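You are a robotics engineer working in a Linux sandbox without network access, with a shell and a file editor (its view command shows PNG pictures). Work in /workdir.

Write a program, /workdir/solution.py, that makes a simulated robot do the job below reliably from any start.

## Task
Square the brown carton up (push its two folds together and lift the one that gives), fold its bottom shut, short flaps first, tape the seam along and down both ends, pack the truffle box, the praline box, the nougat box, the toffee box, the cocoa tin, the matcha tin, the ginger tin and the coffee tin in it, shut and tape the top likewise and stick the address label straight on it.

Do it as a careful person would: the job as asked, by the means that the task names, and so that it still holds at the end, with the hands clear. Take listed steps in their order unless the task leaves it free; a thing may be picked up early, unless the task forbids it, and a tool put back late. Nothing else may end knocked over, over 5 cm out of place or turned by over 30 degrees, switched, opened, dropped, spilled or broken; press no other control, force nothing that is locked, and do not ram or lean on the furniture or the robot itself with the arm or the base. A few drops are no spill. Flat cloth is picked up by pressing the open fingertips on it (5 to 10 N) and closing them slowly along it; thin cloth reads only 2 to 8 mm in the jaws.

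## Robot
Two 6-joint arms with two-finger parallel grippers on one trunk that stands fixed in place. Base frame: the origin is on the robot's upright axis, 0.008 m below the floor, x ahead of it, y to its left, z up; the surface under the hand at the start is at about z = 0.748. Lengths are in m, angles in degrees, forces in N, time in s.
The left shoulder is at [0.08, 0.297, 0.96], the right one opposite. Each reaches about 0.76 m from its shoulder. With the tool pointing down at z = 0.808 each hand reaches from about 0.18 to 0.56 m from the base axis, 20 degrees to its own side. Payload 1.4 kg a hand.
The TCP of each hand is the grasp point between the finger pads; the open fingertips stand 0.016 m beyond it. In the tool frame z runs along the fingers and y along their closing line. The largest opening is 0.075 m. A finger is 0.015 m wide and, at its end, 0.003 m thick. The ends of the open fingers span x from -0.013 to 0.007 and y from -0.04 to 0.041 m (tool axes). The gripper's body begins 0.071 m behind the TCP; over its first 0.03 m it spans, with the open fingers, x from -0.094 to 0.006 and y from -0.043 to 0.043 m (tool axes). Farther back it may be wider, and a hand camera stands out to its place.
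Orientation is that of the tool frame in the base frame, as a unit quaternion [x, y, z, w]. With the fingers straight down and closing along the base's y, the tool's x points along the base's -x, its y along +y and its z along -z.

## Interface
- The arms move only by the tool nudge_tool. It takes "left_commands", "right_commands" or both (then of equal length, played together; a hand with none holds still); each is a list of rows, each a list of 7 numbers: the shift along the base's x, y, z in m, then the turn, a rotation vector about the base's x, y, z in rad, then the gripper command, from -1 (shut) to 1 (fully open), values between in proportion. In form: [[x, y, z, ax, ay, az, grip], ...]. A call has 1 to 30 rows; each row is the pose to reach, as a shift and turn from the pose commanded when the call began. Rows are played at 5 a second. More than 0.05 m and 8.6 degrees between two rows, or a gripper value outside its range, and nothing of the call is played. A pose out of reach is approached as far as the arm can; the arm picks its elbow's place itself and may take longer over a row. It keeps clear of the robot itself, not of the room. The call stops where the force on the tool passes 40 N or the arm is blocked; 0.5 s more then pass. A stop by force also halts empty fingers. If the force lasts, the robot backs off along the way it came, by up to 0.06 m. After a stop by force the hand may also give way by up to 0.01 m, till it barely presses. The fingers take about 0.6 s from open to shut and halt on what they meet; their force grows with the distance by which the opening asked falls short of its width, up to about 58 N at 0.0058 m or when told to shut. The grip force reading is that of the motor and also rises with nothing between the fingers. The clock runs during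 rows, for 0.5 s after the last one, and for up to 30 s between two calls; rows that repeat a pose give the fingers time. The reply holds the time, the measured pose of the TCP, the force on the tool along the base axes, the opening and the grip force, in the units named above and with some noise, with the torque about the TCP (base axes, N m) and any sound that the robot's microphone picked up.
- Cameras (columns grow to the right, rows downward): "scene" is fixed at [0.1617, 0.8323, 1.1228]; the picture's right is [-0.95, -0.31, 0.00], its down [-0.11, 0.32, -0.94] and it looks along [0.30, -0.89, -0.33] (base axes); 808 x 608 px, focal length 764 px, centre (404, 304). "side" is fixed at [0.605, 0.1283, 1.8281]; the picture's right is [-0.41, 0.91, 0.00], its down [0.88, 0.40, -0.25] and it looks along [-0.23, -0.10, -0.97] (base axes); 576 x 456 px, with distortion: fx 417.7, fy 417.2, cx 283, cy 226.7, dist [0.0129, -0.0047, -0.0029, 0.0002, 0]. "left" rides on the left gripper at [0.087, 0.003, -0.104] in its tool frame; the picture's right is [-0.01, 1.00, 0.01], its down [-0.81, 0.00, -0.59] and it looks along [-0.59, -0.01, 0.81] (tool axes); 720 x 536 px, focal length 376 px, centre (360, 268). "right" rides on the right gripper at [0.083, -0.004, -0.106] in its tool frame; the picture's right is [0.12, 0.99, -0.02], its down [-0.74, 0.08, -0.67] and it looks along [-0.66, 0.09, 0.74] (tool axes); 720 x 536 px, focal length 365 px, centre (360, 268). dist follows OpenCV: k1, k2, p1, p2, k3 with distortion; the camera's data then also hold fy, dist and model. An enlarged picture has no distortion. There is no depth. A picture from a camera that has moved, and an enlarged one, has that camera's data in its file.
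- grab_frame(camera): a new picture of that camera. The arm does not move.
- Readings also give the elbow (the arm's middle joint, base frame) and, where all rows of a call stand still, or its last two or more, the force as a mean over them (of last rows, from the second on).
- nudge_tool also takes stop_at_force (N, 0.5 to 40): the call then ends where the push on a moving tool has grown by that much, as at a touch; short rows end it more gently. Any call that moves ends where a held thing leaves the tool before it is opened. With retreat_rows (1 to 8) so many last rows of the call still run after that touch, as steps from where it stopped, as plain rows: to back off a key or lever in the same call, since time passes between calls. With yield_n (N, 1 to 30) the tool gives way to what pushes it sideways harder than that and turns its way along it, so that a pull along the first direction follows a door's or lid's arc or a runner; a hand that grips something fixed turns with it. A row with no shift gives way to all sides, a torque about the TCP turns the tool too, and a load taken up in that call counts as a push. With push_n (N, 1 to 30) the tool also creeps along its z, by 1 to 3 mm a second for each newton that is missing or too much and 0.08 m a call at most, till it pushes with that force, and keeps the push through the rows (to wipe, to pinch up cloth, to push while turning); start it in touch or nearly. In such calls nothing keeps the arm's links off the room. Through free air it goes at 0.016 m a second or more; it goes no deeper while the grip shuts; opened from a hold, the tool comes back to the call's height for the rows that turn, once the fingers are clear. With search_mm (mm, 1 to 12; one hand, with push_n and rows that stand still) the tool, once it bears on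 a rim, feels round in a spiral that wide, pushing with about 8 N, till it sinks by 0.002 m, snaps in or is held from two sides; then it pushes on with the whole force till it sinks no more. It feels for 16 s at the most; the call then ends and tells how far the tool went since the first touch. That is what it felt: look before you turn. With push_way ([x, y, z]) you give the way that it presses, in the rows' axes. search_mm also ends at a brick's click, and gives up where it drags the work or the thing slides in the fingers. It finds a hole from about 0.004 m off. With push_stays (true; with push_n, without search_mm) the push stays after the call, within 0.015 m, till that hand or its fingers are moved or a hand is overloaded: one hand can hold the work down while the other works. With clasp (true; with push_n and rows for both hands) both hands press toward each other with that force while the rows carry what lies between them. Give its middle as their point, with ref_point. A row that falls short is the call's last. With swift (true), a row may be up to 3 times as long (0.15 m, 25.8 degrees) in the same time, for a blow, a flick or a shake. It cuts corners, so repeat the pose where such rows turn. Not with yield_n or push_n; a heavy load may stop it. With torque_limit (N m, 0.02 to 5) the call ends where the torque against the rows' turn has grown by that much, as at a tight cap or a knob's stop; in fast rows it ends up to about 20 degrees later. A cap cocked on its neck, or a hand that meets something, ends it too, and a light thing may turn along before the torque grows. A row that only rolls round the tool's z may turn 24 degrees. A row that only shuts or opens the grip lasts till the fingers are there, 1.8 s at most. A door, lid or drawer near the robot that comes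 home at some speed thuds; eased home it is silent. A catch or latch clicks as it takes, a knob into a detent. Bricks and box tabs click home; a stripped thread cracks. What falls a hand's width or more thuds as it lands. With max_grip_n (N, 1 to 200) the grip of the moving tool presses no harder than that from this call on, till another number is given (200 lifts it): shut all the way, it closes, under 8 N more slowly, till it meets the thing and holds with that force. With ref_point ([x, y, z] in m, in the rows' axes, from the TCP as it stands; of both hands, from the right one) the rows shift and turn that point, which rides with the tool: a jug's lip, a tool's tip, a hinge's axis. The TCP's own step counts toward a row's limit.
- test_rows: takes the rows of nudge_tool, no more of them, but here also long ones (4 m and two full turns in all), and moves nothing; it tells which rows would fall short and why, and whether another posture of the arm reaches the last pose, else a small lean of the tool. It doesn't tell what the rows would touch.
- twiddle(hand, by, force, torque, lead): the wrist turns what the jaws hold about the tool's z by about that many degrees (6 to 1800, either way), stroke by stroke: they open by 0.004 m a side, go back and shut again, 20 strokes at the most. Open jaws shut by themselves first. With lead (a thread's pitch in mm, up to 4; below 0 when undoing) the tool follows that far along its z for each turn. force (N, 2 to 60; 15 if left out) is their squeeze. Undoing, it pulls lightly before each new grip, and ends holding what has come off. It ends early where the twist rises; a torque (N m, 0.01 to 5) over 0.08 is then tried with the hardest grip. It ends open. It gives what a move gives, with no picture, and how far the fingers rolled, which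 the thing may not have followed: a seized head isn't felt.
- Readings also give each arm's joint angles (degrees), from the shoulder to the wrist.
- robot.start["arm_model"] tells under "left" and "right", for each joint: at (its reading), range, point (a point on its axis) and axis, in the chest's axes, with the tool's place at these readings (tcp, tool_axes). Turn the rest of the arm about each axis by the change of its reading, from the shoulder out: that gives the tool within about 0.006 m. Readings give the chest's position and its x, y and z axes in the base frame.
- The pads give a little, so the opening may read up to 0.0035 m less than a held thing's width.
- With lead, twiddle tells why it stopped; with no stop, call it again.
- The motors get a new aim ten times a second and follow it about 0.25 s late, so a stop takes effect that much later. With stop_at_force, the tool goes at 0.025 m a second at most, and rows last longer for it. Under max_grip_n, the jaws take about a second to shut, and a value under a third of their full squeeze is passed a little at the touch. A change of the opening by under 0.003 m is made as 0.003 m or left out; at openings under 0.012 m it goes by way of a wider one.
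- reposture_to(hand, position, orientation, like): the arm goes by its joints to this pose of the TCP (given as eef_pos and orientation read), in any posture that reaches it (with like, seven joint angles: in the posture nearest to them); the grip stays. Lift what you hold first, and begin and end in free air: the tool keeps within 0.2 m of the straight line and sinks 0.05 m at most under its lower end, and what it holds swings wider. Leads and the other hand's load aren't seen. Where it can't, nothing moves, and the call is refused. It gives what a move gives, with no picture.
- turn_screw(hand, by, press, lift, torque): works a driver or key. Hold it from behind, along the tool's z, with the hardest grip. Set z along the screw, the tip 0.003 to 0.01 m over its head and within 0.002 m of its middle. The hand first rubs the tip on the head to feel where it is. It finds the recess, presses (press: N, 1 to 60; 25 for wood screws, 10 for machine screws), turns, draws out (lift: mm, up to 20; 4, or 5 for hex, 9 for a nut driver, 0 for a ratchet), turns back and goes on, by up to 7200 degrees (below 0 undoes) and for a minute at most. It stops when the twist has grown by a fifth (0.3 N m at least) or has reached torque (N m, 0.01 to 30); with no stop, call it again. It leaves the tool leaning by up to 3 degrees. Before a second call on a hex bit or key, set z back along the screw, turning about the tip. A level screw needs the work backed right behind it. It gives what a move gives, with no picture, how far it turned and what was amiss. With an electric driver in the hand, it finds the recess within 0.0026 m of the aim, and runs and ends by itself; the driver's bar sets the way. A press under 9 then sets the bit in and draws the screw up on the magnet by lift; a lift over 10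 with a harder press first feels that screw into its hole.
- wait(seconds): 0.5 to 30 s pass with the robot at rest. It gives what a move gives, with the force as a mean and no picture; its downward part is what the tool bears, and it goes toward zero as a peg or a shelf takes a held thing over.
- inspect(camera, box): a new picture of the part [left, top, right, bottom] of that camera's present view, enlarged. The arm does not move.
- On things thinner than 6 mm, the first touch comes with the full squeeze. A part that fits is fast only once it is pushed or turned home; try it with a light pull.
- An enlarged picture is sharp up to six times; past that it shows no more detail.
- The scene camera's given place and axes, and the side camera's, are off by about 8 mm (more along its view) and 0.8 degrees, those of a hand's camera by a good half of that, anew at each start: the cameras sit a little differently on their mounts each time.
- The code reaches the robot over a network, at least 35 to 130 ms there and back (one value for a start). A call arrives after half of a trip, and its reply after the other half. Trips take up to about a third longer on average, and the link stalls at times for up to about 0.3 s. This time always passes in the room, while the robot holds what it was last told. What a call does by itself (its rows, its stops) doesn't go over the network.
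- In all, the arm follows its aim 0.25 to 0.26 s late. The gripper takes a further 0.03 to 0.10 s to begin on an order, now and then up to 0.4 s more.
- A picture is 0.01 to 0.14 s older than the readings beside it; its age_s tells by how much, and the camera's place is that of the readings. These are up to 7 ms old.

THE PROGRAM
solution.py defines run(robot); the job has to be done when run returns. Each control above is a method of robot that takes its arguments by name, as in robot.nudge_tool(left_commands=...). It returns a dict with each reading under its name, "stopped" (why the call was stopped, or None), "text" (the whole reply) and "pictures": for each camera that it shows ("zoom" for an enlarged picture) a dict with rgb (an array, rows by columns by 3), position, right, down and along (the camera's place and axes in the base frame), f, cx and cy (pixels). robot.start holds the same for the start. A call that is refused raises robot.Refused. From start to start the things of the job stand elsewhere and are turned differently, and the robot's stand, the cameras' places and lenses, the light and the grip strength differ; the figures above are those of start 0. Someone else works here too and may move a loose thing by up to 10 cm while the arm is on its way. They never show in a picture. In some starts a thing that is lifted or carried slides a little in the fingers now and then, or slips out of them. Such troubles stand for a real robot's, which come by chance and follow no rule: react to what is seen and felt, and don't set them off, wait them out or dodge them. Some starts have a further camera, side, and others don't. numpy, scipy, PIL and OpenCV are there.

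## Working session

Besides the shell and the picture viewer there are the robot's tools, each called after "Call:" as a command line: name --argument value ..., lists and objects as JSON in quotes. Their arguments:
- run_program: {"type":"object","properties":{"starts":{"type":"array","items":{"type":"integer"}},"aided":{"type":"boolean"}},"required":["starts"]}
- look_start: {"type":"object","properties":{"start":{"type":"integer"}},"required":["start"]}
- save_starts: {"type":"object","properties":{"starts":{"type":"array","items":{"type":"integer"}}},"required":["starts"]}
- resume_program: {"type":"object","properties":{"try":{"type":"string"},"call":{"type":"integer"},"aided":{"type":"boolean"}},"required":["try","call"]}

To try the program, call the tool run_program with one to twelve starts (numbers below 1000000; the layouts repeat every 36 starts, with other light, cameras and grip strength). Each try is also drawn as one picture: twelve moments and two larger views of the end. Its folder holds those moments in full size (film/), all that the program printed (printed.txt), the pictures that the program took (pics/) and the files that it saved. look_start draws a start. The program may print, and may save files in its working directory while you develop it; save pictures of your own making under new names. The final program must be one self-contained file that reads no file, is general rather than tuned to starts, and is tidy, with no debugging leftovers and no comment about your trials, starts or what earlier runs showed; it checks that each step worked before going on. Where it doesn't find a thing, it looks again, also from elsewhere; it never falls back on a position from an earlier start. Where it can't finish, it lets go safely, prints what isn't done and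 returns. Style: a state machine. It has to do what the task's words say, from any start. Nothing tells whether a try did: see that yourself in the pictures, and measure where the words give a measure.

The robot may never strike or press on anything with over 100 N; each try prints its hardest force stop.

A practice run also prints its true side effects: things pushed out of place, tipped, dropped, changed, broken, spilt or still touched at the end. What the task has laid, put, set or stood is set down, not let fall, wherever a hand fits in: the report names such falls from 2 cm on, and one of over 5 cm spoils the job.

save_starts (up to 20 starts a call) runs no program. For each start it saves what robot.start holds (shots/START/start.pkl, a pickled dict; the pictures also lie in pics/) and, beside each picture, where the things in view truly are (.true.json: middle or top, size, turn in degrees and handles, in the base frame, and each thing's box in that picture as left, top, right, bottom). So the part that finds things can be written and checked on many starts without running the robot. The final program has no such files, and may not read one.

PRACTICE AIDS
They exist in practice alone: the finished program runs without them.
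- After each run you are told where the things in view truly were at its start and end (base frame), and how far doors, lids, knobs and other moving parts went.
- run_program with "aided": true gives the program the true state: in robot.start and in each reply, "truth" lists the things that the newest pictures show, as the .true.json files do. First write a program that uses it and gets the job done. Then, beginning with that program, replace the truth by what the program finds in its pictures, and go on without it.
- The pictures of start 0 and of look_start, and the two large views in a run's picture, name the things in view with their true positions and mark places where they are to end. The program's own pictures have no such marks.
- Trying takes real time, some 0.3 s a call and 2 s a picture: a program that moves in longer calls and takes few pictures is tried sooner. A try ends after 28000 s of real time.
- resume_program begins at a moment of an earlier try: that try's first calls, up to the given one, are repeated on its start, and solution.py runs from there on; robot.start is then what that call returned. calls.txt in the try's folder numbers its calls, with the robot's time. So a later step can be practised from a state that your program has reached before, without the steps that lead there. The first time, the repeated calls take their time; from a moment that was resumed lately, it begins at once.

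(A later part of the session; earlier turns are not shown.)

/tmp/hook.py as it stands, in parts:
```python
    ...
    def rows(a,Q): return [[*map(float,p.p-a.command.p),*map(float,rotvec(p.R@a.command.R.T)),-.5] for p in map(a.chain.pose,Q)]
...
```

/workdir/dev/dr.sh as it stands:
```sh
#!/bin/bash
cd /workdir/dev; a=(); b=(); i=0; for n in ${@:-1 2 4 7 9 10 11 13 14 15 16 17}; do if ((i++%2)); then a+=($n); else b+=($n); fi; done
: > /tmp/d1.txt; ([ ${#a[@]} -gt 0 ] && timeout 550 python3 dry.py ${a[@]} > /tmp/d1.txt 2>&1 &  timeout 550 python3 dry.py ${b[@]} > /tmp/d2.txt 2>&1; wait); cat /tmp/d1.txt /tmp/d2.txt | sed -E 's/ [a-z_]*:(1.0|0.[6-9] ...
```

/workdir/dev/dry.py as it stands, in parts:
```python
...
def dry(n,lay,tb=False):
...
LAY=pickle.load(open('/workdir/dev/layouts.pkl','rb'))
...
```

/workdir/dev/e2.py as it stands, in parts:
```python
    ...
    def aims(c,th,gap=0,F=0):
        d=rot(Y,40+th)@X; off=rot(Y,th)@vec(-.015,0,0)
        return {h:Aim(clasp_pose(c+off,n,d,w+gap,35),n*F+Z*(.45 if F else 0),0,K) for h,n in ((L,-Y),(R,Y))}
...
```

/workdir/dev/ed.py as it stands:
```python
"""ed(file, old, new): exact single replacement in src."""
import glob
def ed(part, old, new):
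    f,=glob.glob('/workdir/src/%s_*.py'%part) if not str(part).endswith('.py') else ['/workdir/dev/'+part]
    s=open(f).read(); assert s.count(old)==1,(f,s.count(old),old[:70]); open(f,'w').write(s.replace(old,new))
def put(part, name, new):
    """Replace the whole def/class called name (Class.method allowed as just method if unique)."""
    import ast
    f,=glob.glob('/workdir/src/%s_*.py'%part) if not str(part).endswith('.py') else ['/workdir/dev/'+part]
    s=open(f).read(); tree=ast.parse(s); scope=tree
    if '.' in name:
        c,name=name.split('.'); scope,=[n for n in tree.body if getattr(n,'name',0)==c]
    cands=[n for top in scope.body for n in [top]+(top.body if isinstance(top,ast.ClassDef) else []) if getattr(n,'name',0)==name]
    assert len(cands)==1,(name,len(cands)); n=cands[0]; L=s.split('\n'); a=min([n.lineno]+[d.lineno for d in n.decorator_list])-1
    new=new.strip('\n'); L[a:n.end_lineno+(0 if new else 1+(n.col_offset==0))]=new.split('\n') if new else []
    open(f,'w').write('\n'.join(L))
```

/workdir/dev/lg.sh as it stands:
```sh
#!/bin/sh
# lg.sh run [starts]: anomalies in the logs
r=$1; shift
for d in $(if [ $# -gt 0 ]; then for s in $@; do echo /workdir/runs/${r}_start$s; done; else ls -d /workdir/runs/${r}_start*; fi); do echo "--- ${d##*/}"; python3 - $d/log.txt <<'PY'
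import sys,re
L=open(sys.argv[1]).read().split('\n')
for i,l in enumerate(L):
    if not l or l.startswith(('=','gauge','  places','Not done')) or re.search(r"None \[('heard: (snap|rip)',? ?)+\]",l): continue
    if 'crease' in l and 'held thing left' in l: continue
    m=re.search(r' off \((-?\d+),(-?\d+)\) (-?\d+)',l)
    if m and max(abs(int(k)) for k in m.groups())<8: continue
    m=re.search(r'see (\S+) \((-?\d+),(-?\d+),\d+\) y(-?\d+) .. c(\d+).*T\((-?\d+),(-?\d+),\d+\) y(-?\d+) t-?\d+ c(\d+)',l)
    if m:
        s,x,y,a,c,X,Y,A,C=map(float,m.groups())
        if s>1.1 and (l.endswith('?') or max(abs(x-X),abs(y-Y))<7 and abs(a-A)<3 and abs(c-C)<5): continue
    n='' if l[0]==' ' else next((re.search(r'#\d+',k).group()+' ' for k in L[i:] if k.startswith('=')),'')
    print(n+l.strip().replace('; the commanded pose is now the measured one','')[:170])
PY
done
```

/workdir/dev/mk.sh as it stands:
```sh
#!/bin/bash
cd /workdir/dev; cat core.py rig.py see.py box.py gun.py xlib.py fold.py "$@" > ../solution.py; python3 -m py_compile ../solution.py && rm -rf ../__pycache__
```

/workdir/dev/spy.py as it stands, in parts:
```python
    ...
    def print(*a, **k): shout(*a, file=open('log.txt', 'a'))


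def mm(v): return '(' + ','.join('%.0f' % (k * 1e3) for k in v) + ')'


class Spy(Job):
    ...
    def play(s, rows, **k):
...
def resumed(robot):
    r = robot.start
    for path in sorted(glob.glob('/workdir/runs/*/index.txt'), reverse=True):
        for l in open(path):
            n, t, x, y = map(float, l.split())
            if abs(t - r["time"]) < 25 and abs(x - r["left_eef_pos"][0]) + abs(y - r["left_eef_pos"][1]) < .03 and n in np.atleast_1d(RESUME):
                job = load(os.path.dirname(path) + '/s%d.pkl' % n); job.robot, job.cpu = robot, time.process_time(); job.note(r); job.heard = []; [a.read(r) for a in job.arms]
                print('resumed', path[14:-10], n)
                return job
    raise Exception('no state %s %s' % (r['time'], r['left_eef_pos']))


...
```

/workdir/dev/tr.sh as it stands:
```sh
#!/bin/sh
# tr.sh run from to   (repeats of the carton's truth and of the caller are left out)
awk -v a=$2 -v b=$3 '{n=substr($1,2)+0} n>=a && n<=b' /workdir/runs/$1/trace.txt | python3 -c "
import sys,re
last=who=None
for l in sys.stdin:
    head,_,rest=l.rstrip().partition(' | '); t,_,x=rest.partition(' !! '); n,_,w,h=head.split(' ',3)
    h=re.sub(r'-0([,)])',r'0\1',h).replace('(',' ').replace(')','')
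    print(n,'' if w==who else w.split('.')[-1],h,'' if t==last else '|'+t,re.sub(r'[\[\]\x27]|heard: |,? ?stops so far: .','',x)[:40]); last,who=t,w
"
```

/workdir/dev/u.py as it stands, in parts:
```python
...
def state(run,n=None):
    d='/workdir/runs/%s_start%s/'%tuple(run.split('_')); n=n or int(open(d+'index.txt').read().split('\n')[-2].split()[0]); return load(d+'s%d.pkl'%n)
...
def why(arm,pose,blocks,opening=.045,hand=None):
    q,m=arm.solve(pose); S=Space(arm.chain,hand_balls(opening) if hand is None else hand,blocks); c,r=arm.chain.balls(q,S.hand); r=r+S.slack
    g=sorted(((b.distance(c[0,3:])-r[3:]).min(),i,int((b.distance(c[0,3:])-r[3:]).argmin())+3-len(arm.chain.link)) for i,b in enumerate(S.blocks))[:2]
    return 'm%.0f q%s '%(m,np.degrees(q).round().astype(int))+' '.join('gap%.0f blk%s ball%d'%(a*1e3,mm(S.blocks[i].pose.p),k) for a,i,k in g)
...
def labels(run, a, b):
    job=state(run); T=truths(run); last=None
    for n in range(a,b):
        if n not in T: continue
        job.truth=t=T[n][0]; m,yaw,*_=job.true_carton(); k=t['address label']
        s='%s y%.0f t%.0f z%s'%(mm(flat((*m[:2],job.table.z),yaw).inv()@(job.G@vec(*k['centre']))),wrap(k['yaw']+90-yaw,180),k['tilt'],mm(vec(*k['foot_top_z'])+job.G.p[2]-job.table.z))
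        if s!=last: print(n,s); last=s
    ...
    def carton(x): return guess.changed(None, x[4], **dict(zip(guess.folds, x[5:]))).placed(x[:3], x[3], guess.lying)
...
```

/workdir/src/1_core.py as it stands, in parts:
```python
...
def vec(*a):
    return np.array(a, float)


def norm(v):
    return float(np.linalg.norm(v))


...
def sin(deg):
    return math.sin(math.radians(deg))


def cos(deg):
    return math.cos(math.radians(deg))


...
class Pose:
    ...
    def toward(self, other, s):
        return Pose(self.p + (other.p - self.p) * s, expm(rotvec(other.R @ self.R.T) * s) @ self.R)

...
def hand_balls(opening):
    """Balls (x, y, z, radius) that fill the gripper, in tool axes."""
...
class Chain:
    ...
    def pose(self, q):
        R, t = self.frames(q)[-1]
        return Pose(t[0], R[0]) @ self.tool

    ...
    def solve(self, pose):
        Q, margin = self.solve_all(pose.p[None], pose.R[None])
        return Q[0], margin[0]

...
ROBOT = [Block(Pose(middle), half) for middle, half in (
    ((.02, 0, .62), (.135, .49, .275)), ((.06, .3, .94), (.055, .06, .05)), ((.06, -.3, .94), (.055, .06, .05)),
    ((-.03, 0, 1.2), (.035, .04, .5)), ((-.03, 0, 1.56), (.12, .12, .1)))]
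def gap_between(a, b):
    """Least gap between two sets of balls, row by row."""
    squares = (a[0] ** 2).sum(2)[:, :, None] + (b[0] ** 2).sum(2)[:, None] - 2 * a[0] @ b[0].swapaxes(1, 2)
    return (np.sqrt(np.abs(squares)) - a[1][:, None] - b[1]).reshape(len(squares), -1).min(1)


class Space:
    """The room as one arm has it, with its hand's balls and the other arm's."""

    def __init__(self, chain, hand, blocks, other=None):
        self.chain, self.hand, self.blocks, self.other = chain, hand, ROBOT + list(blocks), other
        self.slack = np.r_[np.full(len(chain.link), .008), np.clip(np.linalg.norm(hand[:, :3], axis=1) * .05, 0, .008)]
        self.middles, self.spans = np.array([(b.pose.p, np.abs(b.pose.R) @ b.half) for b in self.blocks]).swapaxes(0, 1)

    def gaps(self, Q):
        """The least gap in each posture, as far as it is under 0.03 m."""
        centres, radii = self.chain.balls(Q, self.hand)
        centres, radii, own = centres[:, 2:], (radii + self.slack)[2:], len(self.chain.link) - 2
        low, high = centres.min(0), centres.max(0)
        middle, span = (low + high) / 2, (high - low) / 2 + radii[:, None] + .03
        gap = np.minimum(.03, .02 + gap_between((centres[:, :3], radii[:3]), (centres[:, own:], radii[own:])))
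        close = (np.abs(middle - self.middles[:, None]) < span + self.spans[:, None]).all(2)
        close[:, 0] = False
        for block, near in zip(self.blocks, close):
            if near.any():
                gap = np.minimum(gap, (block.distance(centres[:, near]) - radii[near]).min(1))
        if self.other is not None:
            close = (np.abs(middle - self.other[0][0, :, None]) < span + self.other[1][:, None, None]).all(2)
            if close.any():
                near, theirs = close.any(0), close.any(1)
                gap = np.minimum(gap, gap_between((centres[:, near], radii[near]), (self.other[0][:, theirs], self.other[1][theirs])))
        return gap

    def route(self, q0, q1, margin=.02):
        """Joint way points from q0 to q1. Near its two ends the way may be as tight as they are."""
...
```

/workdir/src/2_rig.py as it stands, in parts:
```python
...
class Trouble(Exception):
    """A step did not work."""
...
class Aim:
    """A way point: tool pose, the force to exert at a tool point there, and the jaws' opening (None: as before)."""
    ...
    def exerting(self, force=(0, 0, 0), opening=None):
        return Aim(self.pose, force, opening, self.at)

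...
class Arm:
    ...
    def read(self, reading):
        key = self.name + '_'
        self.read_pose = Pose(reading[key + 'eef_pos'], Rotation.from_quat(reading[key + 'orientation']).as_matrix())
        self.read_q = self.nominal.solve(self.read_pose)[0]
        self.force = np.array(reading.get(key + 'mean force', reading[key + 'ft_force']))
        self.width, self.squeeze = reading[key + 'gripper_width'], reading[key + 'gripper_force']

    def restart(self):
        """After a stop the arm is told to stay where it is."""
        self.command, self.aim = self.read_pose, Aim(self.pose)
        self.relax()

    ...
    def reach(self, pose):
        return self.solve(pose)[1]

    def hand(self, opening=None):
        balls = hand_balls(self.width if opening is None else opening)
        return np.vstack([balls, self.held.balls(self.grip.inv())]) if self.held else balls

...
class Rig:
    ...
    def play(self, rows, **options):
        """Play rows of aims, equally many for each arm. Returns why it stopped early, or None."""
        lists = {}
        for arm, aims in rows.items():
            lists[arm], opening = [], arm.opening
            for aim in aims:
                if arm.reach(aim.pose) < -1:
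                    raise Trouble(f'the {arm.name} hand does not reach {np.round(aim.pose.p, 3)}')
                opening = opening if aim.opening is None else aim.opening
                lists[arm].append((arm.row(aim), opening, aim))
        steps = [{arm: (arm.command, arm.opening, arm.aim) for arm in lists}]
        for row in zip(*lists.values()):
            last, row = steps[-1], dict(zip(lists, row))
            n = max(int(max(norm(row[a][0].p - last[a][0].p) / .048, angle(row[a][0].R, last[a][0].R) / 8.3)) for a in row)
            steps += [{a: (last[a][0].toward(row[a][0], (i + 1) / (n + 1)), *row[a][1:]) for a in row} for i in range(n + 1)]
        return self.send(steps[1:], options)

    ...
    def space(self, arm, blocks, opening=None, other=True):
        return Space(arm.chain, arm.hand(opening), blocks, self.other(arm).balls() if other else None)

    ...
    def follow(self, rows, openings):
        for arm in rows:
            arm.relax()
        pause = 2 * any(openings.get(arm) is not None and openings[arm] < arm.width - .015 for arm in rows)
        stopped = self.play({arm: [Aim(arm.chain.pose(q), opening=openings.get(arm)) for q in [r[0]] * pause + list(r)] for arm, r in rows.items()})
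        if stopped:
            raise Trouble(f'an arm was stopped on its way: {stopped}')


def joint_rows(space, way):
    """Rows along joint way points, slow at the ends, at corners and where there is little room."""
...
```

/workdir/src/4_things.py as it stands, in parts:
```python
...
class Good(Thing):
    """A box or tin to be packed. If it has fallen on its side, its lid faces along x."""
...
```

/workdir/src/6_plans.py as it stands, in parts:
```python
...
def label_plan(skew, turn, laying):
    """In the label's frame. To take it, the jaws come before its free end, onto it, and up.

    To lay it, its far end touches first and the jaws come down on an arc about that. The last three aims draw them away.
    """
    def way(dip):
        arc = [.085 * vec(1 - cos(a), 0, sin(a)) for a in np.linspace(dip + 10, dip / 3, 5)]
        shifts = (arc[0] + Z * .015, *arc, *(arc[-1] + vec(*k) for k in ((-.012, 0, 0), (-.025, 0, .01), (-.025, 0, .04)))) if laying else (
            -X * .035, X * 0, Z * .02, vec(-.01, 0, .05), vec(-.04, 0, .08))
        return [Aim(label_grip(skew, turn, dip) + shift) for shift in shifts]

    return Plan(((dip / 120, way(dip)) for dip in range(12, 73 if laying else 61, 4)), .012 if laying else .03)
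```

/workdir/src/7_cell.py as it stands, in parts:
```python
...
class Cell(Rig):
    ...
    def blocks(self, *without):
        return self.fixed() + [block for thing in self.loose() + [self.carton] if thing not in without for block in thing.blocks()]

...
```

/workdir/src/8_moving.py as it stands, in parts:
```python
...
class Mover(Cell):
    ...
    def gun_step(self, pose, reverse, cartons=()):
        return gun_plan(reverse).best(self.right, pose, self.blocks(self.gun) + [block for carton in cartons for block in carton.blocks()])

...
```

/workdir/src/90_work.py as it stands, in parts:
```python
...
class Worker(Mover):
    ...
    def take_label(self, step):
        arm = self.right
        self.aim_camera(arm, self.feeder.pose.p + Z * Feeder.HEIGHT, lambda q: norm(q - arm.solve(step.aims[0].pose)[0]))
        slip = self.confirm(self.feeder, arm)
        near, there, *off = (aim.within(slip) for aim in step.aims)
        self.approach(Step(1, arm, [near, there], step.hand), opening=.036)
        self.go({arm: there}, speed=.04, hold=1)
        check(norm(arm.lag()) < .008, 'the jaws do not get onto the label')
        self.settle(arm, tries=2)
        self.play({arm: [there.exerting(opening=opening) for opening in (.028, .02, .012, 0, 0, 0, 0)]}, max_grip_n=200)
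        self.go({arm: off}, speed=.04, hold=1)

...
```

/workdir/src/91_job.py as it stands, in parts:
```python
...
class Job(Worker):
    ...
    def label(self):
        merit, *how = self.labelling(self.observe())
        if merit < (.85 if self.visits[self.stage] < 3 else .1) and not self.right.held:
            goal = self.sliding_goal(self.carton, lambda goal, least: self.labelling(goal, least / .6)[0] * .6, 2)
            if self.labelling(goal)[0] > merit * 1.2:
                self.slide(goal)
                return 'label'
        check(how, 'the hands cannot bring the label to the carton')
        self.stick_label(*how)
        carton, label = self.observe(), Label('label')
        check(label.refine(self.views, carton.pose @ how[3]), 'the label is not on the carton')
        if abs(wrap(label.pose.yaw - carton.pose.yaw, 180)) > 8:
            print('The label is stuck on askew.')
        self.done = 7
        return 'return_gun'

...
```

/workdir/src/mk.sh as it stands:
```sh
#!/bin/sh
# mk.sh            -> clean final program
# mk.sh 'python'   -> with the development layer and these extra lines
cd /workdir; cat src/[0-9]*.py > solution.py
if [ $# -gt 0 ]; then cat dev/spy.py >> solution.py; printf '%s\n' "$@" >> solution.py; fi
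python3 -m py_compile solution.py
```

Call:
resume_program --try "083_start5" --call 996 --aided true

```text
start 5: the program ran to its end; ended at 1609 s after 1 calls; force stops 0; side effects: none; picture: runs/087_start5/film.png
truly, at the start (base frame, m): brown carton middle [0.413, 0.124, 0.743], turned -80.0 degrees; truffle box middle [0.667, 0.134, 0.759], turned -105.0 degrees; brown carton inside top [0.369, 0.117, 0.824], turned -80.0 degrees; praline box middle [0.439, 0.347, 0.759], turned 172.0 degrees; nougat box middle [0.626, 0.333, 0.759], turned -166.0 degrees; toffee box middle [0.535, 0.306, 0.759], turned 132.0 degrees; cocoa tin middle [0.518, 0.44, 0.759], turned -21.0 degrees; matcha tin middle [0.344, 0.298, 0.759], turned -44.0 degrees; ginger tin middle [0.368, 0.441, 0.759], turned -100.0 degrees; coffee tin middle [0.568, 0.549, 0.759], turned -145.0 degrees; address label middle [0.431, -0.444, 0.816], turned -85.0 degrees; brown carton back bottom flap middle [0.35, -0.049, 0.752], turned to 0.0 degrees (shut 90.0, open 0.0); brown carton front bottom flap middle [0.323, 0.109, 0.743], turned to 0.0 degrees (shut 90.0, open 0.0); brown carton right bottom flap middle [0.36, -0.083, 0.746], turned to -0.0 degrees (shut 90.0, open 0.0); brown carton left bottom flap middle [0.321, 0.144, 0.749], turned to 0.0 degrees (shut 90.0, open 0.0); brown carton back wall middle [0.44, -0.033, 0.752], turned to 178.0 degrees (shut 90.0, open 0.0)
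truly, at the end (base frame, m): brown carton middle [0.485, -0.204, 0.793], turned 136.0 degrees; truffle box middle [0.561, -0.085, 0.765], turned -43.0 degrees; brown carton inside top [0.542, -0.146, 0.749], turned 136.0 degrees; praline box middle [0.481, -0.166, 0.765], turned -134.0 degrees; nougat box middle [0.599, -0.123, 0.765], turned 137.0 degrees; toffee box middle [0.518, -0.202, 0.765], turned 46.0 degrees; cocoa tin middle [0.512, -0.173, 0.801], turned -23.0 degrees; matcha tin middle [0.559, -0.159, 0.765], turned -89.0 degrees; ginger tin middle [0.52, -0.125, 0.766], turned 34.0 degrees; coffee tin middle [0.567, -0.111, 0.801], turned 123.0 degrees; address label middle [0.431, -0.444, 0.816], turned -85.0 degrees; brown carton right top flap middle [0.486, -0.089, 0.835], turned to 96.8 degrees (shut 90.0, open 0.0); brown carton right wall middle [0.457, -0.062, 0.793], turned to 87.6 degrees (shut 90.0, open 0.0); brown carton back top flap middle [0.566, -0.112, 0.844], turned to 90.4 degrees (shut 90.0, open 0.0); brown carton back wall middle [0.595, -0.083, 0.793], turned to 92.4 degrees (shut 90.0, open 0.0); brown carton front top flap middle [0.514, -0.175, 0.844], turned to 90.3 degrees (shut 90.0, open 0.0)
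truly, parts that move: brown carton back bottom flap turns from 90 (shut) to 0 (open) degrees: 0 at the start, -16 to 90.3 on the way, 90.1 at the end; brown carton front bottom flap turns from 90 (shut) to 0 (open) degrees: 0 at the start, -0.2 to 90.4 on the way, 90 at the end; brown carton right bottom flap turns from 90 (shut) to 0 (open) degrees: -0 at the start, -0.1 to 154.7 on the way, 89.7 at the end; brown carton left bottom flap turns from 90 (shut) to 0 (open) degrees: 0 at the start, -0.1 to 164.6 on the way, 89.7 at the end; brown carton back wall turns from 90 (shut) to 0 (open) degrees: 178 at the start, 85.4 to 178 on the way, 92.4 at the end; brown carton right wall turns from 90 (shut) to 0 (open) degrees: 2 at the start, 2 to 126.7 on the way, 87.6 at the end; brown carton right top flap turns from 90 (shut) to 0 (open) degrees: -0 at the start, -0 to 165.8 on the way, 96.8 at the end; brown carton left wall turns from 90 (shut) to 0 (open) degrees: 2 at the start, 2 to 135 on the way, 87.6 at the end
done 6 {('label', 6, 8): 2, ('draw_back', 6, 8): 2} 997
```

```bash
cd /workdir; cat runs/087_start5/log.txt; grep "^#1081\|^#1096" runs/083_start12/trace.txt | cut -c1-700
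```

```text
resumed 083_start5 996.0
  !! 997 see_carton.travel out of reach ['right hand out of reach, approached as far as the arm can: row 11 (row 11: joint 4 at its ']
  #997 see 1.18 (521,-141,54) y-45 UP c90 f90/90/89/88 | T(526,-143,52) y-44 t90 c88 f94/97/90/90
label: an arm was stopped on its way: out of reach
= label -> draw_back #997 1609s cpu0
draw_back: the right hand does not reach [ 0.281 -0.226  1.116]
= draw_back -> label #997 1609s cpu0
  #997 see 1.18 (521,-141,54) y-45 UP c90 f90/90/89/88 | T(526,-143,52) y-44 t90 c88 f94/97/90/90
label: the right hand does not reach [ 0.285 -0.227  1.115]
= label -> draw_back #997 1609s cpu0
draw_back: the right hand does not reach [ 0.281 -0.226  1.116]
= draw_back -> label #997 1609s cpu0
Not done: sticking the label on, putting the tape gun back.
#1081 1745s grasp.travel r(265,-304,70) e(-0,-0,-0) F(3,1,-1) w45 | T(492,-127,52) y-42 t90 c91 f90/99/90/90? !! out of reach ["right hand out of reach, approached as far as the arm can: row 17 (row 17: the arm would meet the robot's body; short by 0.003 m and 0.0 degrees)"]
#1096 1764s grasp.travel r(265,-305,70) e(-0,-0,-0) F(2,-1,0) w45 | T(492,-127,52) y-42 t90 c91 f90/99/90/90? !! out of reach ["right hand out of reach, approached as far as the arm can: row 16 (row 16: the arm would meet the robot's body; short by 0.004 m and 1.0 degrees)"]
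```

```bash
cd /workdir; dev/q <<'E'
from u import *
Good.lying=False
j=state('083_12',1080); a=j.right; s=j.gun_step(j.gun.pose,True); print(s.merit,mm(j.gun.pose.p),j.gun.pose.yaw)
for op in (.045,.075):
    for aim in s.aims: print(why(a,aim.pose,[],op))
q=a.solve(s.aims[0].pose)[0]; S=j.space(a,j.blocks(),.045); rows=joint_rows(S,S.route(a.q,q))
for i,r in enumerate(rows[-8:]): print(len(rows)-8+i+3,why(a,a.chain.pose(r),[],.045),'|',why(a,a.chain.pose(r),[],.075)[30:])
for n in (318,379,441,1021,1080): k=state('083_12',n); print(n,mm(k.gun.pose.p),round(k.gun.pose.yaw),round(k.gun_step(k.gun.pose,True).merit,2))
E
```

```text
0.7348558978964479 (293,-340,742) -68.13238429689385
m25 q[ 26   0 150  31 110 -85] gap17 blk(20,0,620) ball27 gap60 blk(60,-300,940) ball27
m21 q[ 26  17 154  11 110 -85] gap17 blk(20,0,620) ball27 gap62 blk(60,-300,940) ball33
m25 q[ 26   0 150  31 110 -85] gap5 blk(20,0,620) ball18 gap54 blk(60,-300,940) ball18
m21 q[ 26  17 154  11 110 -85] gap5 blk(20,0,620) ball18 gap62 blk(60,-300,940) ball33
10 m26 q[ 14  19 109  42  88 -92] gap105 blk(60,-300,940) ball-9 gap191 blk(20,0,620) ball18 |  gap105 blk(60,-300,940) ball-9 gap177 blk(20,0,620) ball18
11 m27 q[ 16  16 114  41  90 -91] gap106 blk(60,-300,940) ball-9 gap170 blk(20,0,620) ball18 |  gap106 blk(60,-300,940) ball-9 gap156 blk(20,0,620) ball18
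12 m28 q[ 18  13 121  39  94 -90] gap109 blk(60,-300,940) ball-9 gap139 blk(20,0,620) ball18 |  gap109 blk(60,-300,940) ball-9 gap125 blk(20,0,620) ball18
13 m29 q[ 20   9 130  37  99 -89] gap104 blk(20,0,620) ball27 gap111 blk(60,-300,940) ball-9 |  gap90 blk(20,0,620) ball18 gap111 blk(60,-300,940) ball-9
14 m31 q[ 23   6 138  34 103 -87] gap69 blk(20,0,620) ball27 gap113 blk(60,-300,940) ball-9 |  gap56 blk(20,0,620) ball18 gap102 blk(60,-300,940) ball18
15 m32 q[ 24   3 143  33 106 -86] gap45 blk(20,0,620) ball27 gap89 blk(60,-300,940) ball27 |  gap32 blk(20,0,620) ball18 gap78 blk(60,-300,940) ball18
16 m28 q[ 25   2 147  32 108 -86] gap28 blk(20,0,620) ball27 gap71 blk(60,-300,940) ball27 |  gap16 blk(20,0,620) ball18 gap63 blk(60,-300,940) ball18
17 m25 q[ 26   0 150  31 110 -85] gap17 blk(20,0,620) ball27 gap60 blk(60,-300,940) ball27 |  gap5 blk(20,0,620) ball18 gap54 blk(60,-300,940) ball18
318 (303,-334,742) -68 0.73
379 (300,-336,742) -68 0.73
441 (299,-337,742) -68 0.73
1021 (296,-337,742) -68 0.73
1080 (293,-340,742) -68 0.73
```

```bash
cd /workdir; dev/q <<'E'
from ed import *
ed(1,'''    """The room as one arm has it, with its hand's balls and the other arm's."""

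    def __init__(self, chain, hand, blocks, other=None):
        self.chain, self.hand, self.blocks, self.other = chain, hand, ROBOT + list(blocks), other
        self.slack = np.r_[np.full(len(chain.link), .008), np.clip(np.linalg.norm(hand[:, :3], axis=1) * .05, 0, .008)]
''','''    """The room as one arm has it, with its hand's balls and the other arm's. The robot keeps its body clear of open fingers."""
    OPEN_FINGERS = hand_balls(.075)[[4, 5, 10, 11, 18, 19, 24, 25]] + (0, 0, 0, .012)

    def __init__(self, chain, hand, blocks, other=None):
        self.chain, self.hand, self.blocks, self.other = chain, np.vstack([hand, self.OPEN_FINGERS]), ROBOT + list(blocks), other
        self.slack = np.r_[np.full(len(chain.link), .008), np.clip(np.linalg.norm(self.hand[:, :3], axis=1) * .05, 0, .008)]
''')
ed(1,'''        gap = np.minimum(.03, .02 + gap_between((centres[:, :3], radii[:3]), (centres[:, own:], radii[own:])))
        close = (np.abs(middle - self.middles[:, None]) < span + self.spans[:, None]).all(2)
        close[:, 0] = False
''','''        real = -len(self.OPEN_FINGERS)
        gap = np.minimum(.03, .02 + gap_between((centres[:, :3], radii[:3]), (centres[:, own:real], radii[own:real])))
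        close = (np.abs(middle - self.middles[:, None]) < span + self.spans[:, None]).all(2)
        close[:, 0] = close[len(ROBOT):, real:] = False
''')
ed(1,'''            if close.any():
                near, theirs''','''            close[:, real:] = False
            if close.any():
                near, theirs''')
ed(2,'''            lists[arm], opening = [], arm.opening
            for aim in aims:
                if arm.reach(aim.pose) < -1:''','''            lists[arm], opening, least = [], arm.opening, min(arm.reach(arm.pose), 0) - 1
            for aim in aims:
                if arm.reach(aim.pose) < least:''')
ed(2,'''        if stopped:
            raise Trouble(f'an arm was stopped on its way: {stopped}')
''','''        ends = {arm: arm.chain.pose(r[-1]) for arm, r in rows.items()}
        if stopped and (stopped != 'out of reach' or any(norm(arm.pose.p - end.p) > .015 for arm, end in ends.items())):
            raise Trouble(f'an arm was stopped on its way: {stopped}')
        for arm, end in ends.items():
            arm.aim = Aim(end)
''')
ed('spy.py',"job.heard = []; [a.read(r) for a in job.arms]","job.heard = []\n                for a in job.arms:\n                    was = a.read_pose; a.read(r)\n                    if norm(was.p - a.read_pose.p) > .003: a.restart(); a.adrift = True")
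E
src/mk.sh "def UNTIL(job): return sum(job.failures.values())>3" "RESUME=996" "def HOOK(job): job.failures.clear()"
```

```text
(no output)
```

Call:
resume_program --try "083_start5" --call 996 --aided true

```text
start 5: the program ran to its end; ended at 1763 s after 92 calls; force stops 1, the hardest at 40 N; side effects: none; picture: runs/088_start5/film.png
truly, at the start (base frame, m): brown carton middle [0.413, 0.124, 0.743], turned -80.0 degrees; truffle box middle [0.667, 0.134, 0.759], turned -105.0 degrees; brown carton inside top [0.369, 0.117, 0.824], turned -80.0 degrees; praline box middle [0.439, 0.347, 0.759], turned 172.0 degrees; nougat box middle [0.626, 0.333, 0.759], turned -166.0 degrees; toffee box middle [0.535, 0.306, 0.759], turned 132.0 degrees; cocoa tin middle [0.518, 0.44, 0.759], turned -21.0 degrees; matcha tin middle [0.344, 0.298, 0.759], turned -44.0 degrees; ginger tin middle [0.368, 0.441, 0.759], turned -100.0 degrees; coffee tin middle [0.568, 0.549, 0.759], turned -145.0 degrees; address label middle [0.431, -0.444, 0.816], turned -85.0 degrees; brown carton back bottom flap middle [0.35, -0.049, 0.752], turned to 0.0 degrees (shut 90.0, open 0.0); brown carton front bottom flap middle [0.323, 0.109, 0.743], turned to 0.0 degrees (shut 90.0, open 0.0); brown carton right bottom flap middle [0.36, -0.083, 0.746], turned to -0.0 degrees (shut 90.0, open 0.0); brown carton left bottom flap middle [0.321, 0.144, 0.749], turned to 0.0 degrees (shut 90.0, open 0.0); brown carton back wall middle [0.44, -0.033, 0.752], turned to 178.0 degrees (shut 90.0, open 0.0)
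truly, at the end (base frame, m): brown carton middle [0.452, -0.131, 0.793], turned 107.0 degrees; address label middle [0.489, -0.115, 0.846], turned 19.0 degrees; label feeder middle [0.464, -0.441, 0.778], turned -85.0 degrees; red tape gun middle [0.556, -0.288, 0.77], turned -7.0 degrees; brown carton left top flap middle [0.55, -0.178, 0.837], turned to 94.1 degrees (shut 90.0, open 0.0); brown carton left wall middle [0.564, -0.216, 0.793], turned to 87.6 degrees (shut 90.0, open 0.0); brown carton front top flap middle [0.491, -0.119, 0.844], turned to 90.3 degrees (shut 90.0, open 0.0); brown carton front bottom flap middle [0.491, -0.119, 0.743], turned to 90.0 degrees (shut 90.0, open 0.0)
truly, parts that move: brown carton back bottom flap turns from 90 (shut) to 0 (open) degrees: 0 at the start, 0 to 90 on the way, 90 at the end; brown carton front bottom flap turns from 90 (shut) to 0 (open) degrees: 0 at the start, 0 to 90 on the way, 90 at the end; brown carton right bottom flap turns from 90 (shut) to 0 (open) degrees: -0 at the start, -0 to 89.7 on the way, 89.7 at the end; brown carton left bottom flap turns from 90 (shut) to 0 (open) degrees: 0 at the start, 0 to 89.7 on the way, 89.7 at the end; brown carton back wall turns from 90 (shut) to 0 (open) degrees: 178 at the start, 92.4 to 178 on the way, 92.4 at the end; brown carton right top flap turns from 90 (shut) to 0 (open) degrees: 96.8 at the start, 96.7 to 96.8 on the way, 96.7 at the end; brown carton right wall turns from 90 (shut) to 0 (open) degrees: 87.6 at the start, 87.6 to 87.6 on the way, 87.6 at the end; brown carton front top flap turns from 90 (shut) to 0 (open) degrees: 90.3 at the start, 90.3 to 90.3 on the way, 90.3 at the end
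done 7 {} 1088
```

```bash
cd /workdir; cat runs/088_start5/log.txt; dev/q <<'E'
from u import *
labels('088_5',997,1075)
E
dev/tr.sh 088_start5 997 1075 | grep -A3 "slide\|take_label" | cut -c1-130; dev/dr.sh 0 1 2 3 4 5 6 7 8 9 10 11 12 13 14 15 16 17
```

```text
resumed 083_start5 996.0
  #1002 see 1.17 (530,-147,54) y-44 UP c90 f90/90/89/90 | T(526,-143,52) y-44 t90 c88 f94/97/90/90
= label -> label #1010 1626s cpu2
  #1014 see 1.22 (521,-157,52) y-73 UP c90 f90/90/89/91 | T(516,-158,52) y-73 t90 c88 f94/97/90/90
  #1016 label feeder off (5,-2) -0
  !! 1021 stick_label.take_label stopped in row 5 (right hand): the force on the tool passed its limit at 40 N (the readings are from after the stop); the commanded pose is now the measured one ['stopped in row 5 (right hand): the force on the tool passed its limit at 40 N (the reading']
  #1054 see 1.13 (521,-157,53) y-73 UP c90 f90/90/89/91 | T(516,-157,52) y-73 t90 c88 f94/97/90/90
= label -> return_gun #1054 1709s cpu5
  #1058 see 1.12 (521,-156,52) y-73 UP c90 f90/90/89/91 | T(516,-157,52) y-73 t90 c88 f94/97/90/90
  #1071 see 1.13 (518,-104,53) y-73 UP c90 f90/90/86/91 | T(515,-104,52) y-73 t90 c88 f94/97/90/90
= return_gun -> return_gun #1071 1734s cpu8
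  #1075 tape gun off (5,-1) 0
= return_gun -> return_gun #1087 1760s cpu8
= return_gun -> clear_hands #1087 1760s cpu8
= clear_hands -> None #1088 1763s cpu8
The carton is packed, taped and labelled.
999 (130,-292,75) y49 t0 z(74,76)
1008 (129,-291,75) y49 t0 z(74,76)
1009 (244,-179,75) y78 t0 z(74,76)
1021 (250,-170,88) y79 t0 z(75,101)
1023 (230,-236,120) y79 t58 z(77,162)
1024 (-13,-42,177) y1 t45 z(143,212)
1025 (-12,-40,159) y1 t46 z(125,194)
1026 (-14,-41,158) y1 t45 z(123,192)
1027 (-5,-41,119) y2 t10 z(104,133)
1028 (-5,-41,118) y2 t10 z(104,133)
1030 (-5,-41,118) y2 t13 z(104,132)
1031 (-3,-42,116) y2 t4 z(104,128)
1032 (-0,-42,106) y2 t2 z(104,107)
1035 (-0,-42,105) y2 t0 z(104,105)
1051 (-1,-42,105) y2 t0 z(104,105)
#1008 slide l 444,-68,78 e -1,-3,2 F -5,5,0 w1 r 608,-225,70 e -7,6,-6 F 3,-4,-1 w0 |T(527,-145,52) y-44 t90 c88 f94/97/90/90 
#1009  l 480,-52,77 e -8,-6,1 F -4,9,1 w1 r 548,-266,71 e -4,8,-5 F 6,-8,-3 w0 |T(516,-158,52) y-73 t90 c88 f94/97/90/90 
#1010 back_off l 478,-23,79 e -3,-2,-7 F 2,-2,-2 w1 r 560,-297,84 e 2,1,-2 F 3,0,-2 w0  
#1011 travel l 437,43,224 e 0,0,-5 F -5,1,-2 w75 r 400,-256,285 e 1,-1,-3 F 0,0,-1 w75  
--
#1019 take_label r 378,-450,73 e -3,-2,-2 F -1,0,1 w36  
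#1020 settle r 381,-447,74 e 1,1,-1 F 0,0,0 w36  
#1021 take_label r 393,-451,91 e 0,0,0 F -2,0,3 w0  stopped in row 5 (right hand): the force
#1023  r 341,-451,152 e 0,1,-3 F 1,0,-1 w0  
#1024 travel r 486,-184,204 e 0,-2,0 F -8,3,-1 w0  
#1025 stick_label r 488,-183,186 e 1,-1,2 F 0,1,0 w0  
--
#1065 slide l 487,-49,85 e 1,-6,10 F -2,6,3 w0 r 550,-263,71 e -5,6,-3 F 1,-8,-2 w0  
#1066  l 486,4,84 e 0,-9,9 F -3,7,0 w0 r 550,-210,72 e -5,4,-3 F 0,-7,0 w0 |T(515,-104,52) y-73 t90 c88 f94/97/90/90 
#1067 back_off l 479,36,86 e 1,-1,1 F 2,-1,-3 w0 r 564,-239,85 e 2,-2,0 F -8,2,1 w0  
#1068 travel l 421,56,257 e 0,1,-8 F -3,2,-3 w75 r 398,-208,280 e 3,0,-1 F 2,0,1 w75  
1 ok cpu 23 sim 1593 g GUN1(.37,-.67,28) C(.45,-.13,-46) g g g D g S(.46,-.13,-76) C(.43,.05,-120) pack:.3 C(.48,-.13,-44)
3 ok cpu 33 sim 1572 g g GUN1(.53,-.54,36) C(.43,-.13,-46) g S(.43,-.13,-76) C(.36,.04,-116) pack:.3 C(.48,-.13,-44) S(.52,.02,-74) S(.52,.02,-89) label:.5/16s
5 ok cpu 20 sim 1585 g g GUN1(.56,-.51,36) S(.43,.05,-80) C(.38,.04,-80) C(.43,-.13,-46) g g g S(.43,-.13,-76) C(.42,.05,-120) set_up:.3 pack:.3 C(.48,-.13,-44) S(.40,-.10,-59) label:.5
7 ok cpu 25 sim 1632 g g g GUN1(.34,-.71,20) S(.46,-.01,-94) C(.41,-.01,-94) C(.43,-.13,-46) g g S(.43,-.13,-76) C(.42,.05,-120) set_up:.3 pack:.3 C(.48,-.13,-44) S(.46,-.10,-59)
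9 ok cpu 25 sim 1596 g g g N D GUN1(.32,-.70,20) C(.43,-.13,-46) S(.43,-.13,-76) C(.40,.02,-120) set_up:.5 g pack:.3 C(.48,-.13,-44) S(.40,-.04,-104) label:.5/3s
11 ok cpu 18 sim 1577 g g GUN1(.50,-.45,44) square:.4 C(.45,-.13,-46) g g g g gather:.4 S(.46,-.13,-76) C(.43,.05,-120) pack:.3 C(.48,-.13,-44)
13 ok cpu 18 sim 1584 g g GUN1(.43,-.65,20) prepare:.5/4s C(.48,-.15,-46) g g g g D g S(.49,-.16,-76) C(.46,.05,-120) pack:.3 C(.48,-.13,-44)
15 ok cpu 18 sim 1559 g GUN1(.44,-.65,20) square:.4 C(.48,-.15,-46) stand:.5 g g g D g g D g S(.49,-.16,-76) C(.46,.05,-120) pack:.3 C(.48,-.13,-44)
17 ok cpu 22 sim 1617 g g GUN1(.42,-.53,36) square:.3 S(.46,.14,-93) C(.41,.14,-93) C(.43,-.13,-46) g S(.43,-.13,-76) C(.42,.05,-120) set_up:.4 pack:.3 C(.48,-.13,-44) S(.52,-.10,-44) label:.5 S(.46,-.04,-44) return_gun:.5
0 ok cpu 30 sim 1555 g g N D GUN1(.55,-.55,-92)/11s S(.43,-.01,-89) C(.38,-.01,-89) C(.43,-.13,-46) g S(.43,-.13,-76) C(.42,.05,-120) set_up:.3 pack:.3 C(.43,-.15,-53)
2 FAIL prepare: there is no room to put the cocoa tin aside @['make_room', 'shift_good', 'shift_good', 'set_good_aside'] cpu 2 sim 66 g g g g
4 ok cpu 23 sim 1594 g g g g GUN1(.25,-.60,4) S(.43,.05,-84) C(.38,.04,-84) C(.43,-.13,-46) stand:.5 S(.43,-.13,-76) C(.42,.05,-120) set_up:.3 pack:.3 C(.48,-.13,-44) S(.43,-.10,-44)
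6 ok cpu 17 sim 1549 g GUN1(.47,-.62,28) C(.43,-.13,-46) g g g S(.43,-.13,-76) C(.42,.05,-120) set_up:.3 pack:.3 C(.48,-.13,-44)
8 ok cpu 23 sim 1609 g g GUN1(.49,-.61,28) S(.46,-.01,-88) C(.41,-.01,-88) C(.43,-.13,-46) S(.43,-.13,-76) C(.42,.05,-120) set_up:.3 pack:.3 C(.48,-.13,-44) S(.46,-.10,-44)
10 ok cpu 22 sim 1636 g g g g GUN1(.44,-.65,20) square:.1 C(.43,-.13,-46) g g S(.43,-.13,-76) C(.42,.05,-120) set_up:.3 pack:.3 C(.48,-.13,-44) S(.49,-.10,-44)
12 ok cpu 21 sim 1584 g g GUN1(.47,-.62,20) S(.46,-.01,-83) C(.41,-.02,-83) C(.43,-.13,-46) S(.43,-.13,-76) C(.42,.05,-120) set_up:.3 pack:.3 C(.48,-.13,-44) S(.46,-.10,-44)
14 ok cpu 22 sim 1636 g g g g g g GUN1(.50,-.59,-108) S(.46,-.01,-95) C(.41,-.01,-95) C(.43,-.13,-46) S(.43,-.13,-76) C(.36,.04,-116) pack:.3 C(.48,-.13,-44) S(.46,-.16,-89)
16 ok cpu 18 sim 1629 g g GUN1(.44,-.59,28) square:.3 C(.43,-.13,-46) g g S(.43,-.13,-76) C(.40,.04,-96) C(.42,.05,-120) pack:.3 C(.48,-.13,-44) S(.46,-.04,-44) return_gun:.5
```

```bash
cd /workdir; dev/q <<'E'
from ed import *
ed(6,"-X * .035, X * 0, Z * .02, vec(-.01, 0, .05), vec(-.04, 0, .08))","-X * .035, X * 0, .021 * vec(1 - cos(dip), 0, sin(dip)), Z * .03, vec(-.01, 0, .05), vec(-.04, 0, .08))")
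ed(6,"To take it, the jaws come before its free end, onto it, and up.","To take it, the jaws come before its free end, onto it, up with it as they close, and off.")
ed(90,"near, there, *off = (aim","near, there, bent, *off = (aim")
ed(90,"self.play({arm: [there.exerting(opening=opening) for opening in (.028, .02, .012, 0, 0, 0, 0)]}, max_grip_n=200)","""self.play({arm: [there.toward(bent, share).exerting(opening=opening) for share, opening in (
            (0, .028), (0, .02), (0, .016), (.2, .016), (.4, .012), (.6, .012), (.75, .008), (.9, .004), *[(1, 0)] * 4)]}, max_grip_n=200)""")
ed(91,"(.85 if self.visits","(.72 if self.visits")
E
src/mk.sh "def UNTIL(job): return sum(job.failures.values())>3 or job.done==7" "RESUME=996" "def HOOK(job): job.failures.clear()"
dev/q <<'E'
from dry import *
j=dry(2,LAY[2])
print(j.table.pose.p,j.table.pose.yaw,[(g.name[:3],mm(g.pose.p[:2])) for g in j.goods],j.left.held and j.left.held.name, j.left.grip.R[:,2], mm(j.carton.foot))
import u
Space.OPEN_FINGERS=Space.OPEN_FINGERS*(0,0,0,0)
dry(2,LAY[2]); dry(10,LAY[10])
E
```

```text
2 FAIL prepare: there is no room to put the cocoa tin aside @['make_room', 'shift_good', 'shift_good', 'set_good_aside'] cpu 4 sim 66 survey:1.0 g g g g
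[0.37  0.655 0.735] -5.0 [('tru', '(671,486)'), ('pra', '(410,590)'), ('nou', '(530,508)'), ('tof', '(470,545)'), ('coc', '(666,201)'), ('mat', '(410,515)'), ('gin', '(609,376)'), ('cof', '(768,271)')] cocoa tin [ 0.643  0.    -0.766] (452,131,735)
2 ok cpu 29 sim 1724 survey:1.0 g g g GUN1(0.29,-0.58,20) prepare:0.9/3s square:0.3 S(0.46,0.14,-98) C(0.41,0.15,-98) C(0.45,-0.13,-46) stand:0.6 fold:0.7/3s tape:0.8 check_tape:1.0 g g g g D g gather:0.6 S(0.46,-0.13,-76) turn_over:0.8/5s C(0.43,0.03,-120) set_up:0.7 pack:0.3 C(0.48,-0.13,-44) stand:0.9 fold:0.6 tape:0.8 check_tape:1.0 S(0.46,-0.10,-59) label:0.7/6s S(0.46,-0.07,-59) return_gun:1.0 clear_hands:1.0
10 ok cpu 24 sim 1637 survey:1.0 g g g g GUN1(0.44,-0.65,20) prepare:0.7/5s square:0.1 C(0.43,-0.13,-46) stand:0.8 fold:0.7 tape:0.7 check_tape:1.0 g g gather:1.0 S(0.43,-0.13,-76) turn_over:0.8/5s C(0.42,0.05,-120) set_up:0.3 pack:0.3 C(0.48,-0.13,-44) stand:0.9 fold:0.6 tape:0.7 check_tape:1.0 label:1.0 S(0.49,-0.10,-44) return_gun:0.7 clear_hands:1.0
```

Call:
resume_program --try "083_start5" --call 996 --aided true

```text
start 5: the program ran to its end; ended at 1718 s after 62 calls; force stops 0; side effects: none; picture: runs/089_start5/film.png
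truly, at the start (base frame, m): brown carton middle [0.413, 0.124, 0.743], turned -80.0 degrees; truffle box middle [0.667, 0.134, 0.759], turned -105.0 degrees; brown carton inside top [0.369, 0.117, 0.824], turned -80.0 degrees; praline box middle [0.439, 0.347, 0.759], turned 172.0 degrees; nougat box middle [0.626, 0.333, 0.759], turned -166.0 degrees; toffee box middle [0.535, 0.306, 0.759], turned 132.0 degrees; cocoa tin middle [0.518, 0.44, 0.759], turned -21.0 degrees; matcha tin middle [0.344, 0.298, 0.759], turned -44.0 degrees; ginger tin middle [0.368, 0.441, 0.759], turned -100.0 degrees; coffee tin middle [0.568, 0.549, 0.759], turned -145.0 degrees; address label middle [0.431, -0.444, 0.816], turned -85.0 degrees; brown carton back bottom flap middle [0.35, -0.049, 0.752], turned to 0.0 degrees (shut 90.0, open 0.0); brown carton front bottom flap middle [0.323, 0.109, 0.743], turned to 0.0 degrees (shut 90.0, open 0.0); brown carton right bottom flap middle [0.36, -0.083, 0.746], turned to -0.0 degrees (shut 90.0, open 0.0); brown carton left bottom flap middle [0.321, 0.144, 0.749], turned to 0.0 degrees (shut 90.0, open 0.0); brown carton back wall middle [0.44, -0.033, 0.752], turned to 178.0 degrees (shut 90.0, open 0.0)
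truly, at the end (base frame, m): brown carton middle [0.454, -0.182, 0.793], turned 106.0 degrees; address label middle [0.493, -0.169, 0.846], turned 17.0 degrees; brown carton right top flap middle [0.511, -0.082, 0.835], turned to 96.8 degrees (shut 90.0, open 0.0); brown carton right wall middle [0.498, -0.044, 0.793], turned to 87.6 degrees (shut 90.0, open 0.0); brown carton front top flap middle [0.493, -0.171, 0.844], turned to 90.3 degrees (shut 90.0, open 0.0); brown carton left top flap middle [0.551, -0.23, 0.837], turned to 94.1 degrees (shut 90.0, open 0.0); brown carton back top flap middle [0.57, -0.141, 0.844], turned to 90.4 degrees (shut 90.0, open 0.0); brown carton left wall middle [0.564, -0.268, 0.793], turned to 87.6 degrees (shut 90.0, open 0.0); brown carton back wall middle [0.609, -0.13, 0.793], turned to 92.4 degrees (shut 90.0, open 0.0); label feeder middle [0.464, -0.441, 0.778], turned -85.0 degrees; brown carton front bottom flap middle [0.493, -0.171, 0.743], turned to 90.0 degrees (shut 90.0, open 0.0); red tape gun middle [0.537, -0.581, 0.77], turned 23.0 degrees
truly, parts that move: brown carton back bottom flap turns from 90 (shut) to 0 (open) degrees: 0 at the start, 0 to 90 on the way, 90 at the end; brown carton front bottom flap turns from 90 (shut) to 0 (open) degrees: 0 at the start, 0 to 90 on the way, 90 at the end; brown carton right bottom flap turns from 90 (shut) to 0 (open) degrees: -0 at the start, -0 to 89.7 on the way, 89.7 at the end; brown carton left bottom flap turns from 90 (shut) to 0 (open) degrees: 0 at the start, 0 to 89.7 on the way, 89.7 at the end; brown carton back wall turns from 90 (shut) to 0 (open) degrees: 178 at the start, 92.4 to 178 on the way, 92.4 at the end; brown carton right top flap turns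 from 90 (shut) to 0 (open) degrees: 96.8 at the start, 96.8 to 96.8 on the way, 96.8 at the end; brown carton right wall turns from 90 (shut) to 0 (open) degrees: 87.6 at the start, 87.6 to 87.6 on the way, 87.6 at the end; brown carton front top flap turns from 90 (shut) to 0 (open) degrees: 90.3 at the start, 90.3 to 90.3 on the way, 90.3 at the end
done 7 {} 1058
```

```bash
cd /workdir; dev/lg.sh 089; dev/q <<'E'
from u import *
labels('089_5',1015,1075)
E
dev/tr.sh 089_start5 997 1075 | grep -A2 "take_label" | cut -c1-130
```

```text
--- 089_start5
#1010 resumed 083_start5 996.0
1015 (249,-176,75) y79 t0 z(74,76)
1021 (249,-170,88) y79 t0 z(75,101)
1022 (234,-233,120) y79 t58 z(78,163)
1023 (-10,-41,179) y0 t45 z(145,213)
1024 (-10,-41,161) y0 t46 z(127,196)
1025 (-14,-42,156) y1 t45 z(122,190)
1026 (-13,-39,159) y1 t45 z(125,193)
1027 (-2,-41,120) y1 t16 z(104,135)
1030 (-2,-41,120) y1 t19 z(104,135)
1031 (-1,-40,117) y1 t16 z(104,130)
1032 (1,-40,107) y1 t5 z(104,110)
1034 (2,-41,107) y1 t5 z(104,109)
1035 (2,-41,105) y1 t0 z(104,105)
#1019 take_label r 379,-450,74 e -2,-2,-1 F -1,1,0 w36  
#1020 settle r 381,-448,74 e 0,0,-1 F 1,-1,-2 w36  
#1021 take_label r 389,-447,91 e 0,1,0 F -2,1,1 w1  
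#1022  r 342,-450,153 e 0,2,-2 F 2,-1,-1 w1  
#1023 travel r 486,-183,204 e 0,-2,0 F -3,0,0 w1  
```

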